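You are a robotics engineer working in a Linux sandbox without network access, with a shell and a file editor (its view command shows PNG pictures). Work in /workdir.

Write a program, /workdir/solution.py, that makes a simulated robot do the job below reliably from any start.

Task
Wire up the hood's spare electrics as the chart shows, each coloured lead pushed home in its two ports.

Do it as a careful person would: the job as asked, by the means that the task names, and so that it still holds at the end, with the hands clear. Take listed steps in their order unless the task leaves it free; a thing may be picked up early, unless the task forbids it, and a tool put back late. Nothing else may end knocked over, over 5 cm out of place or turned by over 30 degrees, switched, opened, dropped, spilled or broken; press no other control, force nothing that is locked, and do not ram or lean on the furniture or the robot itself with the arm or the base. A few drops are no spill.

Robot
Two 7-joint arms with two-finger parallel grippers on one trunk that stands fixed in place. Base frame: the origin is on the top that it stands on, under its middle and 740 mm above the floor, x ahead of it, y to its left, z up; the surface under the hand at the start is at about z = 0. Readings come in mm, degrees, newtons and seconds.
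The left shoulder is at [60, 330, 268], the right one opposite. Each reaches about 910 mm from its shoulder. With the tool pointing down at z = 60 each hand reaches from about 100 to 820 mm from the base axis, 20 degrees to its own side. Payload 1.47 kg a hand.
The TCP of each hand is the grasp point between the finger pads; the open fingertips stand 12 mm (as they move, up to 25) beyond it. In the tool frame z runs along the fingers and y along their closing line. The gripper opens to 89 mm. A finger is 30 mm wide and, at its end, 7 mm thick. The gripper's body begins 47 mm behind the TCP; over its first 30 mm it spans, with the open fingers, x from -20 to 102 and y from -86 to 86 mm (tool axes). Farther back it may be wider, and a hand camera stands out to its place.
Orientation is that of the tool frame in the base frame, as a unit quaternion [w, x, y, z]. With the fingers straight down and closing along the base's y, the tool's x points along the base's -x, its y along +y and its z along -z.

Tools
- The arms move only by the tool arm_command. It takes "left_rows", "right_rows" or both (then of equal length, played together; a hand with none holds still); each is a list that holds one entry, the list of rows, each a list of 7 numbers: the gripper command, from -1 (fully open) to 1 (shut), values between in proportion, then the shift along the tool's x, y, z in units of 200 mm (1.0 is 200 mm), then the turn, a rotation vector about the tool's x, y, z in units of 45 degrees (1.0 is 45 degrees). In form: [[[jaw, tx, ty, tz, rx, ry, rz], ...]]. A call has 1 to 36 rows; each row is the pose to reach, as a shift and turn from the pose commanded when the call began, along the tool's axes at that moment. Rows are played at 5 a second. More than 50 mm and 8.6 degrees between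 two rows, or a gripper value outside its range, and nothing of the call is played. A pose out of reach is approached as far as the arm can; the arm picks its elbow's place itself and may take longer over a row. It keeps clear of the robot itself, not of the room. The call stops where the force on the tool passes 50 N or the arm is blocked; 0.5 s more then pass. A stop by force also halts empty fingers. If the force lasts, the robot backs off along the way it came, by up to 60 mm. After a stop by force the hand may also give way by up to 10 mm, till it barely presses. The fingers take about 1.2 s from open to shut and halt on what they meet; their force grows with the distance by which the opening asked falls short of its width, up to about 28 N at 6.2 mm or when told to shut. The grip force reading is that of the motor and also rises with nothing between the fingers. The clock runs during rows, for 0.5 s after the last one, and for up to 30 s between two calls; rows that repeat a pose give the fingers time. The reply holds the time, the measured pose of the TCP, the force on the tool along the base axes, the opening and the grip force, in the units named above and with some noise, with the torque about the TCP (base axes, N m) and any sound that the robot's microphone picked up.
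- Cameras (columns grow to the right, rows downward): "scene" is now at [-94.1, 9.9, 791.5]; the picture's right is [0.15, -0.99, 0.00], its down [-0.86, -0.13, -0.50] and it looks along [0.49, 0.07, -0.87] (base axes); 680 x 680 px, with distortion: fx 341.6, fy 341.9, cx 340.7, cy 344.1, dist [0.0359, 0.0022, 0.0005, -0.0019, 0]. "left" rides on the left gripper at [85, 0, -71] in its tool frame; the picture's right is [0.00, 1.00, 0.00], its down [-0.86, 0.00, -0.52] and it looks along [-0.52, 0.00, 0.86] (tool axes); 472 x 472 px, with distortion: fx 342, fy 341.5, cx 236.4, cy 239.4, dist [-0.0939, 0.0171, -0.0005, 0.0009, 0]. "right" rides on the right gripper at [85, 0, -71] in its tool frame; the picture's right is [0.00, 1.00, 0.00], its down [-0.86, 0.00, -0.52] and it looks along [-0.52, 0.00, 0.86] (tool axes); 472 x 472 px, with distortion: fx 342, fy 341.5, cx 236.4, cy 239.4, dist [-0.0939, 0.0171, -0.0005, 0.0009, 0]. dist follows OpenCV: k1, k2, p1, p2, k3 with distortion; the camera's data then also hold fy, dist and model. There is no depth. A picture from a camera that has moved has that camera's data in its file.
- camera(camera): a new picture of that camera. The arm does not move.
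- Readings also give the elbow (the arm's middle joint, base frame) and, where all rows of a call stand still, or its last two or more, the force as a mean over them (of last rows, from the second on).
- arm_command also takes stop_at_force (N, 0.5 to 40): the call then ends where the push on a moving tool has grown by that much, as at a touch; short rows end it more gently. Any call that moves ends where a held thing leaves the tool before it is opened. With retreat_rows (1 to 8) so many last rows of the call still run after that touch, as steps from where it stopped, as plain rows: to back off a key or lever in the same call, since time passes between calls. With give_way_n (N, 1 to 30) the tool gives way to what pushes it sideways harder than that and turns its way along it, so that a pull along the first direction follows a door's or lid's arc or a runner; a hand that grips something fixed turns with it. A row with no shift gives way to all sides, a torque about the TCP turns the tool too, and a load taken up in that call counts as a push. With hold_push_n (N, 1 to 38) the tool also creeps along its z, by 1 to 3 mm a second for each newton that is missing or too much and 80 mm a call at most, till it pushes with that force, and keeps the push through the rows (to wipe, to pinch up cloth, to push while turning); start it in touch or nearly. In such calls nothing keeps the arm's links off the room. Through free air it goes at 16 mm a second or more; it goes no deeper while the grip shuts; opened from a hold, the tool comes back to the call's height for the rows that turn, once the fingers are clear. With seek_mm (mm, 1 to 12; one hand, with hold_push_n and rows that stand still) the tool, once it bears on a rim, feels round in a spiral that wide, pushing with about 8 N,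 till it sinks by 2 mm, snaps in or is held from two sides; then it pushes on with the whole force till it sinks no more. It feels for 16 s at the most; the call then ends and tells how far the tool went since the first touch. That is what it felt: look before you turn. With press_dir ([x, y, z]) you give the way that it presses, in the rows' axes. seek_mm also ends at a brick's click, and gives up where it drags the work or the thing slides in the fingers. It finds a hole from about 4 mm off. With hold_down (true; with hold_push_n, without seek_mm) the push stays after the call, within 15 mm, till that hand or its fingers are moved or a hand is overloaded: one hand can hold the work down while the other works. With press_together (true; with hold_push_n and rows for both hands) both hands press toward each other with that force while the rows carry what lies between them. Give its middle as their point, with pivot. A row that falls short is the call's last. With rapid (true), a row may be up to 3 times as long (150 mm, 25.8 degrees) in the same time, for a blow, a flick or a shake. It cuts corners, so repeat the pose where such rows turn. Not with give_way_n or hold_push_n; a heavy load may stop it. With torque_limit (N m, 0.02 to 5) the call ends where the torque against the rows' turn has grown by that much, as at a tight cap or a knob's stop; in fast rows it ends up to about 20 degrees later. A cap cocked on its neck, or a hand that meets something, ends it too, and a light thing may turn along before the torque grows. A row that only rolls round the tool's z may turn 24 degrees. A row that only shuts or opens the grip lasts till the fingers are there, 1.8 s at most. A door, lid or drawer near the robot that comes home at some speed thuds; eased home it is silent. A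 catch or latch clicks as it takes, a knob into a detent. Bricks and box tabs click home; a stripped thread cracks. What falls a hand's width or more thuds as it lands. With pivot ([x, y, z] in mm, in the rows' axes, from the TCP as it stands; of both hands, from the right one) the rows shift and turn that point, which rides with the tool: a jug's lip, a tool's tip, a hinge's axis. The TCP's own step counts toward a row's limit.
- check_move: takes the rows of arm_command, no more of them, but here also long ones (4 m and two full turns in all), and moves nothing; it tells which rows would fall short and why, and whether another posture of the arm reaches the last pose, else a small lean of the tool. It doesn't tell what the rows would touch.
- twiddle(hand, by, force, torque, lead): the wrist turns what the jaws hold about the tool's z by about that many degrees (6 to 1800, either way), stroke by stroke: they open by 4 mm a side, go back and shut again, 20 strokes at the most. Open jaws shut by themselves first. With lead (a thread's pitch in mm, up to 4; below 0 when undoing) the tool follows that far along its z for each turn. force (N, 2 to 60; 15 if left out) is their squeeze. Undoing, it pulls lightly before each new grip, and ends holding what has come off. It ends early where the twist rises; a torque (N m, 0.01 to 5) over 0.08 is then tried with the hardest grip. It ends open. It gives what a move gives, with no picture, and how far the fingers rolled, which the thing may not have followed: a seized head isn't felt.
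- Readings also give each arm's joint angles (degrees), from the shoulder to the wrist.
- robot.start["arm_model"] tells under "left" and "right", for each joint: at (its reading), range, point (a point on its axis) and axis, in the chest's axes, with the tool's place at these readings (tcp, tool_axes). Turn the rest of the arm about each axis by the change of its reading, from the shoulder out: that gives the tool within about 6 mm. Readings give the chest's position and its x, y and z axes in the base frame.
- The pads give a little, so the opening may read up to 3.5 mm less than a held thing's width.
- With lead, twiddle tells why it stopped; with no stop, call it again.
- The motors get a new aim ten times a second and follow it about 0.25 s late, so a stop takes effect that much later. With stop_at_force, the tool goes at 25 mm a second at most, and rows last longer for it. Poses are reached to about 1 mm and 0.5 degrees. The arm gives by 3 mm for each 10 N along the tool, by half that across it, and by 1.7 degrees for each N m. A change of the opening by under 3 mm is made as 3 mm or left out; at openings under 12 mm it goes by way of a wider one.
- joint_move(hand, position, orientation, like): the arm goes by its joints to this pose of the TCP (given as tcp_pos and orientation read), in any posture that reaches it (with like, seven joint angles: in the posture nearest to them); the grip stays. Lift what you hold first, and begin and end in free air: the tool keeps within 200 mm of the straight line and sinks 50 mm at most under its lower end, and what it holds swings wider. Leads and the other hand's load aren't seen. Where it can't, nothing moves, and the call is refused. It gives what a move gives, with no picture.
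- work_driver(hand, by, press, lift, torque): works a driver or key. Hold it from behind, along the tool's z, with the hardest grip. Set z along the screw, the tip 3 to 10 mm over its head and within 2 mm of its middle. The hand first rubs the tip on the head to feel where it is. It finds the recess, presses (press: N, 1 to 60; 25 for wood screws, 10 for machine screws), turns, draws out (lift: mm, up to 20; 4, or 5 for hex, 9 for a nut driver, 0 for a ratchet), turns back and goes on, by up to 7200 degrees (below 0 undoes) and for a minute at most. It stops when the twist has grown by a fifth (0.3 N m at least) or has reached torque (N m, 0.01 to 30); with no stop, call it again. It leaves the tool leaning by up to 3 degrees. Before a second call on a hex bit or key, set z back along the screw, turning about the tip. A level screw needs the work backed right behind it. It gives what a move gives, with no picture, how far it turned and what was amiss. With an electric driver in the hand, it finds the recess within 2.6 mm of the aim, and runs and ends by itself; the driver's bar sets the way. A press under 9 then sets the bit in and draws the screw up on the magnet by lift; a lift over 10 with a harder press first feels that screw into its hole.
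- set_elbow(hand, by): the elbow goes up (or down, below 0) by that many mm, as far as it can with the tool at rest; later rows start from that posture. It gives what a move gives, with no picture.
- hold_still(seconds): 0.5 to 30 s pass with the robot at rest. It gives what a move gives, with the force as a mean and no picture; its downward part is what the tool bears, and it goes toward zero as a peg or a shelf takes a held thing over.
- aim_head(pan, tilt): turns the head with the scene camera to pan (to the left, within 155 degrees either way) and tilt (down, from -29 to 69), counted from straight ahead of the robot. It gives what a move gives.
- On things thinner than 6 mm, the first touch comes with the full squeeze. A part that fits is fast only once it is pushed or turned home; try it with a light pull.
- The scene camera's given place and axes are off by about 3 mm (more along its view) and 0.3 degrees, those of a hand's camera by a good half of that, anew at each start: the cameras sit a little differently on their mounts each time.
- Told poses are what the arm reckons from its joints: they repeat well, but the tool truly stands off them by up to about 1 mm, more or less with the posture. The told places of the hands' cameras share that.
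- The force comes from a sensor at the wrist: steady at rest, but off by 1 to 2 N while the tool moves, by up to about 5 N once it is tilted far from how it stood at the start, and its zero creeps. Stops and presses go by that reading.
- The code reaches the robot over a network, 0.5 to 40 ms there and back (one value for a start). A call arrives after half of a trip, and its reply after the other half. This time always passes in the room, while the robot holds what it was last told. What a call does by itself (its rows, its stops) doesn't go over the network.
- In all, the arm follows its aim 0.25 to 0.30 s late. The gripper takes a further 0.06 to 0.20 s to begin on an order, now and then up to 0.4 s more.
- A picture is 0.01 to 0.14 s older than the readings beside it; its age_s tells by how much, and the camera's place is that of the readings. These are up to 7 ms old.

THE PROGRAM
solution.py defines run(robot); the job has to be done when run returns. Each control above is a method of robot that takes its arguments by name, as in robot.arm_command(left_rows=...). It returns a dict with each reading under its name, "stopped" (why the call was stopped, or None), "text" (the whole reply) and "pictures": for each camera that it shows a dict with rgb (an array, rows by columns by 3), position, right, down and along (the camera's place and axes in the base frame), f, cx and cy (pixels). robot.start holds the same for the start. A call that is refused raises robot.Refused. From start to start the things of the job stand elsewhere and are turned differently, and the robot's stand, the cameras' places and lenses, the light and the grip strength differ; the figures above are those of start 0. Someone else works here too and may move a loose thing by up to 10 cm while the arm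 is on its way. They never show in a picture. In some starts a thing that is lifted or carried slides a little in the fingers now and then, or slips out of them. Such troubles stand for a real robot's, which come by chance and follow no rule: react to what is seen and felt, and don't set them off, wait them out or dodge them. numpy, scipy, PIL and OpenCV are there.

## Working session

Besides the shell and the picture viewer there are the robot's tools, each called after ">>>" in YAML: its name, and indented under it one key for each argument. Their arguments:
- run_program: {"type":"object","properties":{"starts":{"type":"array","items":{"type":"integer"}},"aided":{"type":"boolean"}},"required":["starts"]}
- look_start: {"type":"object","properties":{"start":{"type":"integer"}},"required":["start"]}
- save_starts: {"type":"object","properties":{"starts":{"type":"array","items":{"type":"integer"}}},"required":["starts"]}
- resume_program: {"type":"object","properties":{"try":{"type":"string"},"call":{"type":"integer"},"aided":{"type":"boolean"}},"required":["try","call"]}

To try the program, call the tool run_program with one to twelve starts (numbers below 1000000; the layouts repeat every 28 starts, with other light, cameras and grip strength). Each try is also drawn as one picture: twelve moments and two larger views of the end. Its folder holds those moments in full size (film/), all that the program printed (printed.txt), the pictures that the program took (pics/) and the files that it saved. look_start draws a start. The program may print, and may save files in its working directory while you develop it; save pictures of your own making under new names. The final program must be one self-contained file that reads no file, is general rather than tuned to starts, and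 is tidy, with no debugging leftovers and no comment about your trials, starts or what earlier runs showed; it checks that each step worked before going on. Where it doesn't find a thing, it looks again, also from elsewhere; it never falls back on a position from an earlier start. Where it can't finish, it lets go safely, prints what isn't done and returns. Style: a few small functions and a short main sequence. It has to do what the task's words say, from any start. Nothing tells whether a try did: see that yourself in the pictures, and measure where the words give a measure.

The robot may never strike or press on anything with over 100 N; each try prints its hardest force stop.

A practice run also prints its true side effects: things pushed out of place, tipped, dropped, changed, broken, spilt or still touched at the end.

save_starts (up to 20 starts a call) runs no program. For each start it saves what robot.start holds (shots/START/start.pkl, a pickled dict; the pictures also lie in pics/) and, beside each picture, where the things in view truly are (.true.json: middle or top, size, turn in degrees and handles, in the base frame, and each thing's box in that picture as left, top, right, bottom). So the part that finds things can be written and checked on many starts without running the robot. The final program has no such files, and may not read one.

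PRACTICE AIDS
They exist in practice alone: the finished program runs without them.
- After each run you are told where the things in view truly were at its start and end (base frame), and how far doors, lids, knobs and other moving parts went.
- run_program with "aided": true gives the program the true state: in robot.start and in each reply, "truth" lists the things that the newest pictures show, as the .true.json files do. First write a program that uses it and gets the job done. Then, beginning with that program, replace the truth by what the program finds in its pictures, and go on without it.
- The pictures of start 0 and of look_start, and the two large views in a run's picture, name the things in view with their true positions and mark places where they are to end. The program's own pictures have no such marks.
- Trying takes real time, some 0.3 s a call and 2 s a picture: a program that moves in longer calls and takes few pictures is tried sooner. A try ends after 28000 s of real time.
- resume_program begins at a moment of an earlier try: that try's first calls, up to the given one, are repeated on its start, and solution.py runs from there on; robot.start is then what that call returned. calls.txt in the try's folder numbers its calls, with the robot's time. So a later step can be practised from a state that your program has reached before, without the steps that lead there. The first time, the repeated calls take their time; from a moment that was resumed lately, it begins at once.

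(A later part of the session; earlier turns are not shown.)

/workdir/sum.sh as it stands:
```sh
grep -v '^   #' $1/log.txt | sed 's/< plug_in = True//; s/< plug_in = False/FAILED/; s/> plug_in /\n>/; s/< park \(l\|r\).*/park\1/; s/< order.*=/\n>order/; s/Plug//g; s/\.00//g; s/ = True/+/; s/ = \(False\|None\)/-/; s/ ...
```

>>> run_program:
  starts: [226,227,228,230,233,236,242,243,247,251,260,266]

```text
start 226: the program ran to its end; ended at 1766 s after 971 calls; force stops 0; side effects: none; picture: runs/030_start226/film.png
truly, at the start (base frame, mm): green lead middle [248.0, 208.0, 2.0]; green plug middle [324.0, 292.0, 6.0], turned 128.0 degrees; green plug middle [346.0, 264.0, 6.0], turned 128.0 degrees; purple lead middle [313.0, 242.0, 6.0]; purple plug middle [425.0, 244.0, 6.0], turned 82.0 degrees; purple plug middle [420.0, 209.0, 6.0], turned 82.0 degrees; brown lead middle [209.0, 0.0, 2.0]; brown plug middle [318.0, 31.0, 6.0], turned 97.0 degrees; brown plug middle [322.0, -5.0, 6.0], turned 97.0 degrees; pink lead middle [309.0, 73.0, 2.0]; pink plug middle [417.0, 103.0, 6.0], turned 96.0 degrees; pink plug middle [421.0, 67.0, 6.0], turned 96.0 degrees; blue lead middle [294.0, -52.0, 4.0]; blue plug middle [405.0, -37.0, 6.0], turned 91.0 degrees; blue plug middle [407.0, -70.0, 6.0], turned 83.0 degrees; red lead middle [304.0, -89.0, 2.0]
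truly, at the end (base frame, mm): green lead middle [373.0, 87.0, 35.0]; green plug middle [454.0, -45.0, 42.0], turned 89.0 degrees; green plug middle [454.0, 210.0, 42.0], turned 90.0 degrees; purple lead middle [364.0, 46.0, 25.0]; purple plug middle [454.0, 145.0, 42.0], turned 90.0 degrees; purple plug middle [454.0, -75.0, 42.0], turned -95.0 degrees; brown lead middle [375.0, 137.0, 32.0]; brown plug middle [454.0, 15.0, 42.0], turned -89.0 degrees; brown plug middle [454.0, 270.0, 42.0], turned 90.0 degrees; pink lead middle [350.0, 48.0, 18.0]; pink plug middle [454.0, 115.0, 42.0], turned 90.0 degrees; pink plug middle [454.0, -15.0, 42.0], turned 90.0 degrees; blue lead middle [372.0, 141.0, 24.0]; blue plug middle [454.0, 45.0, 42.0], turned 90.0 degrees; blue plug middle [454.0, 240.0, 42.0], turned 90.0 degrees; red lead middle [363.0, -274.0, 24.0]
All leads are wired and checked.

start 227: the program ran to its end; ended at 1172 s after 705 calls; force stops 0; side effects: none; picture: runs/030_start227/film.png
truly, at the start (base frame, mm): green lead middle [233.0, 264.0, 2.0]; green plug middle [342.0, 293.0, 6.0], turned 96.0 degrees; green plug middle [346.0, 258.0, 6.0], turned 96.0 degrees; purple lead middle [208.0, 206.0, 2.0]; purple plug middle [321.0, 213.0, 6.0], turned 85.0 degrees; purple plug middle [318.0, 177.0, 6.0], turned 85.0 degrees; brown lead middle [289.0, 139.0, 2.0]; brown plug middle [402.0, 152.0, 6.0], turned 88.0 degrees; brown plug middle [400.0, 116.0, 6.0], turned 88.0 degrees; pink lead middle [308.0, 52.0, 2.0]; pink plug middle [418.0, 78.0, 6.0], turned 94.0 degrees; pink plug middle [420.0, 42.0, 6.0], turned 94.0 degrees; blue lead middle [244.0, -41.0, 2.0]; blue plug middle [356.0, -25.0, 6.0],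 turned 89.0 degrees; blue plug middle [355.0, -61.0, 6.0], turned 89.0 degrees; red lead middle [287.0, -105.0, 2.0]
truly, at the end (base frame, mm): green lead middle [380.0, 82.0, 36.0]; green plug middle [454.0, -45.0, 42.0], turned 90.0 degrees; green plug middle [454.0, 210.0, 42.0], turned 90.0 degrees; purple lead middle [376.0, 35.0, 27.0]; purple plug middle [454.0, -75.0, 42.0], turned 90.0 degrees; purple plug middle [454.0, 145.0, 42.0], turned 90.0 degrees; brown lead middle [369.0, 143.0, 21.0]; brown plug middle [454.0, 270.0, 42.0], turned 90.0 degrees; brown plug middle [454.0, 15.0, 42.0], turned 90.0 degrees; pink lead middle [351.0, 46.0, 18.0]; pink plug middle [454.0, 115.0, 42.0], turned 90.0 degrees; pink plug middle [454.0, -15.0, 42.0], turned 90.0 degrees; blue lead middle [374.0, 143.0, 24.0]; blue plug middle [454.0, 45.0, 42.0], turned 90.0 degrees; blue plug middle [454.0, 240.0, 42.0], turned 90.0 degrees; red lead middle [363.0, -274.0, 25.0]
All leads are wired and checked.

start 228: the program ran to its end; ended at 1747 s after 963 calls; force stops 0; side effects: none; picture: runs/030_start228/film.png
truly, at the start (base frame, mm): green lead middle [311.0, 282.0, 2.0]; green plug middle [424.0, 281.0, 6.0], turned 80.0 degrees; green plug middle [418.0, 246.0, 6.0], turned 80.0 degrees; purple lead middle [242.0, 163.0, 2.0]; purple plug middle [356.0, 161.0, 6.0], turned 80.0 degrees; purple plug middle [349.0, 126.0, 6.0], turned 80.0 degrees; brown lead middle [295.0, 9.0, 4.0]; brown plug middle [389.0, 73.0, 6.0], turned 115.0 degrees; brown plug middle [403.0, 40.0, 6.0], turned 114.0 degrees; pink lead middle [281.0, -20.0, 3.0]; pink plug middle [393.0, -4.0, 6.0], turned 87.0 degrees; pink plug middle [392.0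, -42.0, 6.0], turned 91.0 degrees; blue lead middle [238.0, -105.0, 2.0]; blue plug middle [350.0, -90.0, 6.0], turned 88.0 degrees; blue plug middle [349.0, -126.0, 6.0], turned 88.0 degrees; red lead middle [251.0, -186.0, 2.0]
truly, at the end (base frame, mm): green lead middle [381.0, 33.0, 32.0]; green plug middle [454.0, -95.0, 42.0], turned 90.0 degrees; green plug middle [454.0, 160.0, 42.0], turned 90.0 degrees; purple lead middle [376.0, -15.0, 25.0]; purple plug middle [454.0, -125.0, 42.0], turned 90.0 degrees; purple plug middle [454.0, 95.0, 42.0], turned 90.0 degrees; brown lead middle [369.0, 93.0, 22.0]; brown plug middle [454.0, 220.0, 42.0], turned 90.0 degrees; brown plug middle [454.0, -35.0, 42.0], turned 90.0 degrees; pink lead middle [352.0, -1.0, 17.0]; pink plug middle [454.0, 65.0, 42.0], turned 90.0 degrees; pink plug middle [454.0, -65.0, 42.0], turned 89.0 degrees; blue lead middle [357.0, 88.0, 23.0]; blue plug middle [454.0, 190.0, 42.0], turned 90.0 degrees; blue plug middle [454.0, -5.0, 42.0], turned 90.0 degrees; red lead middle [371.0, -325.0, 29.0]
All leads are wired and checked.

start 230: the program ran to its end; ended at 1548 s after 878 calls; force stops 0; side effects: none; picture: runs/030_start230/film.png
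truly, at the start (base frame, mm): green lead middle [217.0, 410.0, 3.0]; green plug middle [330.0, 417.0, 6.0], turned 85.0 degrees; green plug middle [326.0, 382.0, 6.0], turned 83.0 degrees; purple lead middle [308.0, 374.0, 2.0]; purple plug middle [414.0, 414.0, 6.0], turned 101.0 degrees; purple plug middle [421.0, 379.0, 6.0], turned 101.0 degrees; brown lead middle [233.0, 270.0, 2.0]; brown plug middle [344.0, 295.0, 6.0], turned 94.0 degrees; brown plug middle [346.0, 259.0, 6.0], turned 94.0 degrees; pink lead middle [256.0, 208.0, 2.0]; pink plug middle [368.0, 215.0, 6.0], turned 84.0 degrees; pink plug middle [365.0, 179.0, 6.0], turned 84.0 degrees; blue lead middle [254.0, 130.0, 2.0]; blue plug middle [366.0, 116.0, 6.0], turned 74.0 degrees; blue plug middle [356.0, 81.0, 6.0], turned 74.0 degrees; red lead middle [311.0, 0.0, 2.0]
truly, at the end (base frame, mm): green lead middle [376.0, 224.0, 34.0]; green plug middle [454.0, 360.0, 42.0], turned 90.0 degrees; green plug middle [454.0, 105.0, 42.0], turned 88.0 degrees; purple lead middle [376.0, 187.0, 26.0]; purple plug middle [454.0, 75.0, 42.0], turned 90.0 degrees; purple plug middle [454.0, 295.0, 42.0], turned 90.0 degrees; brown lead middle [400.0, 297.0, 30.0]; brown plug middle [454.0, 165.0, 42.0], turned -90.0 degrees; brown plug middle [454.0, 420.0, 42.0], turned -92.0 degrees; pink lead middle [350.0, 197.0, 18.0]; pink plug middle [454.0, 265.0, 42.0], turned 90.0 degrees; pink plug middle [454.0, 135.0, 42.0], turned 90.0 degrees; blue lead middle [373.0, 288.0, 27.0]; blue plug middle [454.0, 195.0, 42.0], turned 90.0 degrees; blue plug middle [454.0, 390.0, 42.0], turned 90.0 degrees; red lead middle [369.0, -103.0, 27.0]
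All leads are wired and checked.

start 233: the program ran to its end; ended at 1379 s after 795 calls; force stops 0; side effects: none; picture: runs/030_start233/film.png
truly, at the start (base frame, mm): green lead middle [294.0, 278.0, 2.0]; green plug middle [403.0, 307.0, 6.0], turned 95.0 degrees; green plug middle [407.0, 271.0, 6.0], turned 95.0 degrees; purple lead middle [213.0, 214.0, 2.0]; purple plug middle [326.0, 204.0, 6.0], turned 76.0 degrees; purple plug middle [317.0, 169.0, 6.0], turned 76.0 degrees; brown lead middle [231.0, 109.0, 2.0]; brown plug middle [342.0, 127.0, 6.0], turned 90.0 degrees; brown plug middle [343.0, 91.0, 6.0], turned 90.0 degrees; pink lead middle [213.0, 30.0, 2.0]; pink plug middle [324.0, 44.0, 6.0], turned 88.0 degrees; pink plug middle [323.0, 8.0, 6.0], turned 88.0 degrees; blue lead middle [286.0, -40.0, 2.0]; blue plug middle [397.0, -18.0, 6.0], turned 92.0 degrees; blue plug middle [398.0, -54.0, 6.0], turned 92.0 degrees; red lead middle [290.0, -152.0, 2.0]
truly, at the end (base frame, mm): green lead middle [367.0, 83.0, 25.0]; green plug middle [454.0, 210.0, 42.0], turned 90.0 degrees; green plug middle [454.0, -45.0, 42.0], turned 89.0 degrees; purple lead middle [378.0, 35.0, 27.0]; purple plug middle [454.0, -75.0, 42.0], turned 90.0 degrees; purple plug middle [454.0, 145.0, 42.0], turned 90.0 degrees; brown lead middle [369.0, 143.0, 21.0]; brown plug middle [454.0, 270.0, 42.0], turned 90.0 degrees; brown plug middle [454.0, 15.0, 42.0], turned 90.0 degrees; pink lead middle [349.0, 50.0, 20.0]; pink plug middle [454.0, 115.0, 42.0], turned 90.0 degrees; pink plug middle [454.0, -15.0, 42.0], turned 89.0 degrees; blue lead middle [372.0, 143.0, 24.0]; blue plug middle [454.0, 45.0, 42.0], turned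 90.0 degrees; blue plug middle [454.0, 240.0, 42.0], turned 90.0 degrees; red lead middle [367.0, -249.0, 29.0]
All leads are wired and checked.

start 236: the program ran to its end; ended at 1522 s after 847 calls; force stops 0; side effects: none; picture: runs/030_start236/film.png
truly, at the start (base frame, mm): green lead middle [286.0, 274.0, 4.0]; green plug middle [390.0, 320.0, 6.0], turned 106.0 degrees; green plug middle [397.0, 286.0, 6.0], turned 105.0 degrees; purple lead middle [243.0, 250.0, 3.0]; purple plug middle [355.0, 228.0, 6.0], turned 71.0 degrees; purple plug middle [341.0, 194.0, 6.0], turned 72.0 degrees; brown lead middle [270.0, 80.0, 2.0]; brown plug middle [376.0, 119.0, 6.0], turned 101.0 degrees; brown plug middle [383.0, 84.0, 6.0], turned 101.0 degrees; pink lead middle [235.0, 39.0, 4.0]; pink plug middle [352.0, 37.0, 6.0], turned 89.0 degrees; pink plug middle [337.0, 4.0, 6.0], turned 80.0 degrees; blue lead middle [249.0, -39.0, 2.0]; blue plug middle [361.0, -32.0, 6.0], turned 83.0 degrees; blue plug middle [358.0, -67.0, 6.0], turned 82.0 degrees; red lead middle [232.0, -129.0, 2.0]
truly, at the end (base frame, mm): green lead middle [375.0, 73.0, 34.0]; green plug middle [454.0, 210.0, 42.0], turned -89.0 degrees; green plug middle [454.0, -45.0, 42.0], turned 91.0 degrees; purple lead middle [376.0, 36.0, 27.0]; purple plug middle [454.0, -75.0, 42.0], turned 90.0 degrees; purple plug middle [454.0, 145.0, 42.0], turned 90.0 degrees; brown lead middle [370.0, 143.0, 20.0]; brown plug middle [454.0, 270.0, 42.0], turned 90.0 degrees; brown plug middle [454.0, 15.0, 42.0], turned 90.0 degrees; pink lead middle [350.0, 49.0, 19.0]; pink plug middle [454.0, 115.0, 42.0], turned 90.0 degrees; pink plug middle [454.0,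 -15.0, 42.0], turned 90.0 degrees; blue lead middle [358.0, 138.0, 27.0]; blue plug middle [454.0, 45.0, 42.0], turned -89.0 degrees; blue plug middle [454.0, 240.0, 42.0], turned 90.0 degrees; red lead middle [364.0, -274.0, 28.0]
All leads are wired and checked.

start 242: the program ran to its end; ended at 1330 s after 764 calls; force stops 0; side effects: none; picture: runs/030_start242/film.png
truly, at the start (base frame, mm): green lead middle [286.0, 226.0, 2.0]; green plug middle [397.0, 203.0, 6.0], turned 69.0 degrees; green plug middle [384.0, 170.0, 6.0], turned 69.0 degrees; purple lead middle [296.0, 134.0, 2.0]; purple plug middle [408.0, 122.0, 6.0], turned 75.0 degrees; purple plug middle [399.0, 87.0, 6.0], turned 75.0 degrees; brown lead middle [207.0, 32.0, 2.0]; brown plug middle [321.0, 33.0, 6.0], turned 81.0 degrees; brown plug middle [315.0, -2.0, 6.0], turned 81.0 degrees; pink lead middle [281.0, -42.0, 2.0]; pink plug middle [394.0, -36.0, 6.0], turned 84.0 degrees; pink plug middle [390.0, -72.0, 6.0], turned 84.0 degrees; blue lead middle [260.0, -148.0, 2.0]; blue plug middle [372.0, -131.0, 6.0], turned 90.0 degrees; blue plug middle [372.0, -167.0, 6.0], turned 90.0 degrees; red lead middle [274.0, -224.0, 2.0]
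truly, at the end (base frame, mm): green lead middle [382.0, -18.0, 28.0]; green plug middle [454.0, -145.0, 42.0], turned 90.0 degrees; green plug middle [454.0, 110.0, 42.0], turned 90.0 degrees; purple lead middle [376.0, -65.0, 25.0]; purple plug middle [454.0, -175.0, 42.0], turned 90.0 degrees; purple plug middle [454.0, 45.0, 42.0], turned 90.0 degrees; brown lead middle [369.0, 42.0, 23.0]; brown plug middle [454.0, 170.0, 42.0], turned 90.0 degrees; brown plug middle [454.0, -85.0, 42.0], turned 90.0 degrees; pink lead middle [350.0, -54.0, 18.0]; pink plug middle [454.0, 15.0, 42.0], turned 90.0 degrees; pink plug middle [454.0, -115.0, 42.0], turned 90.0 degrees; blue lead middle [372.0, 42.0, 25.0]; blue plug middle [454.0, -55.0, 42.0], turned 89.0 degrees; blue plug middle [454.0, 140.0, 42.0], turned 90.0 degrees; red lead middle [373.0, -388.0, 28.0]
All leads are wired and checked.

start 243: the program ran to its end; ended at 1567 s after 870 calls; force stops 0; side effects: none; picture: runs/030_start243/film.png
truly, at the start (base frame, mm): green lead middle [269.0, 315.0, 2.0]; green plug middle [376.0, 279.0, 6.0], turned 63.0 degrees; green plug middle [359.0, 247.0, 6.0], turned 63.0 degrees; purple lead middle [289.0, 140.0, 2.0]; purple plug middle [400.0, 161.0, 6.0], turned 92.0 degrees; purple plug middle [401.0, 125.0, 6.0], turned 92.0 degrees; brown lead middle [313.0, 77.0, 2.0]; brown plug middle [426.0, 87.0, 6.0], turned 86.0 degrees; brown plug middle [423.0, 51.0, 6.0], turned 86.0 degrees; pink lead middle [229.0, 8.0, 2.0]; pink plug middle [342.0, 8.0, 6.0], turned 81.0 degrees; pink plug middle [337.0, -27.0, 6.0], turned 81.0 degrees; blue lead middle [299.0, -52.0, 2.0]; blue plug middle [411.0, -44.0, 6.0], turned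 85.0 degrees; blue plug middle [408.0, -80.0, 6.0], turned 85.0 degrees; red lead middle [260.0, -156.0, 2.0]
truly, at the end (base frame, mm): green lead middle [379.0, 32.0, 36.0]; green plug middle [454.0, -95.0, 42.0], turned 89.0 degrees; green plug middle [454.0, 160.0, 42.0], turned 90.0 degrees; purple lead middle [358.0, -17.0, 35.0]; purple plug middle [454.0, 95.0, 42.0], turned 90.0 degrees; purple plug middle [454.0, -125.0, 42.0], turned 90.0 degrees; brown lead middle [373.0, 91.0, 24.0]; brown plug middle [454.0, 220.0, 42.0], turned 90.0 degrees; brown plug middle [454.0, -35.0, 42.0], turned 90.0 degrees; pink lead middle [354.0, -6.0, 27.0]; pink plug middle [454.0, -65.0, 42.0], turned -88.0 degrees; pink plug middle [454.0, 65.0, 42.0], turned 90.0 degrees; blue lead middle [367.0, 88.0, 23.0]; blue plug middle [454.0, -5.0, 42.0], turned 90.0 degrees; blue plug middle [454.0, 190.0, 42.0], turned 90.0 degrees; red lead middle [363.0, -324.0, 26.0]
All leads are wired and checked.

start 247: the program ran to its end; ended at 1406 s after 813 calls; force stops 0; side effects: none; picture: runs/030_start247/film.png
truly, at the start (base frame, mm): green lead middle [241.0, 202.0, 2.0]; green plug middle [351.0, 229.0, 6.0], turned 95.0 degrees; green plug middle [354.0, 193.0, 6.0], turned 95.0 degrees; purple lead middle [233.0, 135.0, 2.0]; purple plug middle [345.0, 149.0, 6.0], turned 88.0 degrees; purple plug middle [344.0, 113.0, 6.0], turned 88.0 degrees; brown lead middle [306.0, 105.0, 3.0]; brown plug middle [418.0, 104.0, 6.0], turned 80.0 degrees; brown plug middle [412.0, 68.0, 6.0], turned 80.0 degrees; pink lead middle [311.0, 22.0, 2.0]; pink plug middle [424.0, 16.0, 6.0], turned 78.0 degrees; pink plug middle [416.0,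 -20.0, 6.0], turned 78.0 degrees; blue lead middle [306.0, -58.0, 2.0]; blue plug middle [419.0, -65.0, 6.0], turned 78.0 degrees; blue plug middle [411.0, -100.0, 6.0], turned 78.0 degrees; red lead middle [233.0, -152.0, 2.0]
truly, at the end (base frame, mm): green lead middle [375.0, 34.0, 37.0]; green plug middle [454.0, -95.0, 42.0], turned 90.0 degrees; green plug middle [454.0, 160.0, 42.0], turned 90.0 degrees; purple lead middle [360.0, -12.0, 28.0]; purple plug middle [454.0, -125.0, 42.0], turned 90.0 degrees; purple plug middle [454.0, 95.0, 42.0], turned -90.0 degrees; brown lead middle [367.0, 90.0, 25.0]; brown plug middle [454.0, 220.0, 42.0], turned 90.0 degrees; brown plug middle [454.0, -35.0, 42.0], turned 90.0 degrees; pink lead middle [350.0, 0.0, 19.0]; pink plug middle [454.0, 65.0, 42.0], turned 90.0 degrees; pink plug middle [454.0, -65.0, 42.0], turned 90.0 degrees; blue lead middle [359.0, 87.0, 22.0]; blue plug middle [454.0, -5.0, 42.0], turned -90.0 degrees; blue plug middle [454.0, 190.0, 42.0], turned 90.0 degrees; red lead middle [363.0, -326.0, 25.0]
All leads are wired and checked.

start 251: the program ran to its end; ended at 1549 s after 894 calls; force stops 0; side effects: none; picture: runs/030_start251/film.png
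truly, at the start (base frame, mm): green lead middle [297.0, 272.0, 4.0]; green plug middle [409.0, 297.0, 6.0], turned 96.0 degrees; green plug middle [407.0, 259.0, 6.0], turned 91.0 degrees; purple lead middle [223.0, 237.0, 4.0]; purple plug middle [330.0, 202.0, 6.0], turned 64.0 degrees; purple plug middle [315.0, 169.0, 6.0], turned 64.0 degrees; brown lead middle [310.0, 160.0, 2.0]; brown plug middle [423.0, 173.0, 6.0], turned 88.0 degrees; brown plug middle [421.0, 137.0, 6.0], turned 88.0 degrees; pink lead middle [305.0, 65.0, 2.0]; pink plug middle [416.0, 45.0, 6.0], turned 71.0 degrees; pink plug middle [404.0, 11.0, 6.0], turned 71.0 degrees; blue lead middle [237.0, -22.0, 2.0]; blue plug middle [349.0, -30.0, 6.0], turned 77.0 degrees; blue plug middle [341.0, -65.0, 6.0], turned 77.0 degrees; red lead middle [283.0, -153.0, 2.0]
truly, at the end (base frame, mm): green lead middle [372.0, 86.0, 33.0]; green plug middle [454.0, -45.0, 42.0], turned 90.0 degrees; green plug middle [454.0, 210.0, 42.0], turned 90.0 degrees; purple lead middle [382.0, 35.0, 32.0]; purple plug middle [454.0, 145.0, 42.0], turned 90.0 degrees; purple plug middle [454.0, -75.0, 42.0], turned 91.0 degrees; brown lead middle [372.0, 135.0, 21.0]; brown plug middle [454.0, 270.0, 42.0], turned 90.0 degrees; brown plug middle [454.0, 15.0, 42.0], turned 90.0 degrees; pink lead middle [350.0, 52.0, 18.0]; pink plug middle [454.0, 115.0, 42.0], turned 90.0 degrees; pink plug middle [454.0, -15.0, 42.0], turned 90.0 degrees; blue lead middle [381.0, 148.0, 35.0]; blue plug middle [454.0, 45.0, 42.0], turned -90.0 degrees; blue plug middle [454.0, 240.0, 42.0], turned 90.0 degrees; red lead middle [364.0, -276.0, 23.0]
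All leads are wired and checked.

start 260: the program ran to its end; ended at 2058 s after 1090 calls; force stops 0; side effects: none; picture: runs/030_start260/film.png
truly, at the start (base frame, mm): green lead middle [-46.0, 159.0, 2.0]; green plug middle [41.0, 231.0, 6.0], turned 120.0 degrees; green plug middle [59.0, 200.0, 6.0], turned 120.0 degrees; purple lead middle [30.0, 98.0, 2.0]; purple plug middle [125.0, 159.0, 6.0], turned 114.0 degrees; purple plug middle [139.0, 126.0, 6.0], turned 114.0 degrees; brown lead middle [116.0, -37.0, 2.0]; brown plug middle [173.0, 61.0, 6.0], turned 141.0 degrees; brown plug middle [200.0, 38.0, 6.0], turned 138.0 degrees; pink lead middle [121.0, -101.0, 3.0]; pink plug middle [197.0, -24.0, 6.0], turned 127.0 degrees; pink plug middle [224.0, -46.0, 6.0], turned 123.0 degrees; blue lead middle [234.0, -91.0, 2.0]; blue plug middle [271.0, 17.0, 6.0], turned 146.0 degrees; blue plug middle [301.0, -4.0, 6.0], turned 146.0 degrees; red lead middle [304.0, -163.0, 3.0]
truly, at the end (base frame, mm): green lead middle [203.0, 34.0, 29.0]; green plug middle [353.0, 6.0, 42.0], turned -45.0 degrees; green plug middle [173.0, 186.0, 42.0], turned 136.0 degrees; purple lead middle [242.0, 25.0, 26.0]; purple plug middle [374.0, -15.0, 42.0], turned 135.0 degrees; purple plug middle [219.0, 140.0, 42.0], turned 136.0 degrees; brown lead middle [163.0, 80.0, 23.0]; brown plug middle [310.0, 49.0, 42.0], turned 135.0 degrees; brown plug middle [130.0, 229.0, 42.0], turned 135.0 degrees; pink lead middle [209.0, 4.0, 21.0]; pink plug middle [240.0, 119.0, 42.0], turned 136.0 degrees; pink plug middle [332.0, 28.0, 42.0], turned 135.0 degrees; blue lead middle [184.0, 79.0, 23.0]; blue plug middle [289.0, 70.0, 42.0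], turned 135.0 degrees; blue plug middle [152.0, 208.0, 42.0], turned 136.0 degrees; red lead middle [463.0, -231.0, 33.0]
All leads are wired and checked.

start 266: the program ran to its end; ended at 2044 s after 1161 calls; force stops 0; side effects: none; picture: runs/030_start266/film.png
truly, at the start (base frame, mm): green lead middle [292.0, 356.0, 2.0]; green plug middle [401.0, 325.0, 6.0], turned 65.0 degrees; green plug middle [386.0, 293.0, 6.0], turned 65.0 degrees; purple lead middle [202.0, 163.0, 2.0]; purple plug middle [312.0, 189.0, 6.0], turned 95.0 degrees; purple plug middle [315.0, 154.0, 6.0], turned 95.0 degrees; brown lead middle [265.0, 111.0, 2.0]; brown plug middle [378.0, 123.0, 6.0], turned 87.0 degrees; brown plug middle [376.0, 87.0, 6.0], turned 87.0 degrees; pink lead middle [244.0, 5.0, 4.0]; pink plug middle [349.0, 47.0, 6.0], turned 103.0 degrees; pink plug middle [356.0, 12.0, 6.0], turned 101.0 degrees; blue lead middle [288.0, -28.0, 2.0]; blue plug middle [401.0, -32.0, 6.0], turned 79.0 degrees; blue plug middle [393.0, -67.0, 6.0], turned 79.0 degrees; red lead middle [276.0, -133.0, 2.0]
truly, at the end (base frame, mm): green lead middle [382.0, 82.0, 31.0]; green plug middle [454.0, -45.0, 42.0], turned 90.0 degrees; green plug middle [454.0, 210.0, 42.0], turned 90.0 degrees; purple lead middle [371.0, 36.0, 29.0]; purple plug middle [454.0, -75.0, 42.0], turned 90.0 degrees; purple plug middle [454.0, 145.0, 42.0], turned 90.0 degrees; brown lead middle [369.0, 142.0, 20.0]; brown plug middle [454.0, 270.0, 42.0], turned 90.0 degrees; brown plug middle [454.0, 15.0, 42.0], turned 90.0 degrees; pink lead middle [370.0, 39.0, 21.0]; pink plug middle [454.0, -15.0, 42.0], turned 91.0 degrees; pink plug middle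 [454.0, 115.0, 42.0], turned 91.0 degrees; blue lead middle [373.0, 142.0, 23.0]; blue plug middle [454.0, 45.0, 42.0], turned 90.0 degrees; blue plug middle [454.0, 240.0, 42.0], turned 91.0 degrees; red lead middle [375.0, -293.0, 28.0]
All leads are wired and checked.
```

```bash
cd /workdir; ls runs | tail -30; cat sum2.sh; wc core.py
```

```text
020_start195
022_start179
023_start179
024_start179
025_start179
026_start196
026_start197
026_start199
026_start201
026_start204
026_start207
026_start208
026_start210
026_start212
026_start223
026_start232
026_start238
029_start207
030_start226
030_start227
030_start228
030_start230
030_start233
030_start236
030_start242
030_start243
030_start247
030_start251
030_start260
030_start266
for d in "$@"; do echo == $d; sh sum.sh runs/$d 520 | grep -v '^>order\|^ *$\|plain' | awk '/^> check/ {gsub(/ -?[0-9]+\.[0-9]+/,""); print; next} /DRAW|LAY|STOP|grasp-|push-?[0-9]*-|NOTF|FAIL|LOST|pop|leant|CHECK|seek|ELBOW|thud|blocked/' ; done
 1061  6665 54647 core.py
```

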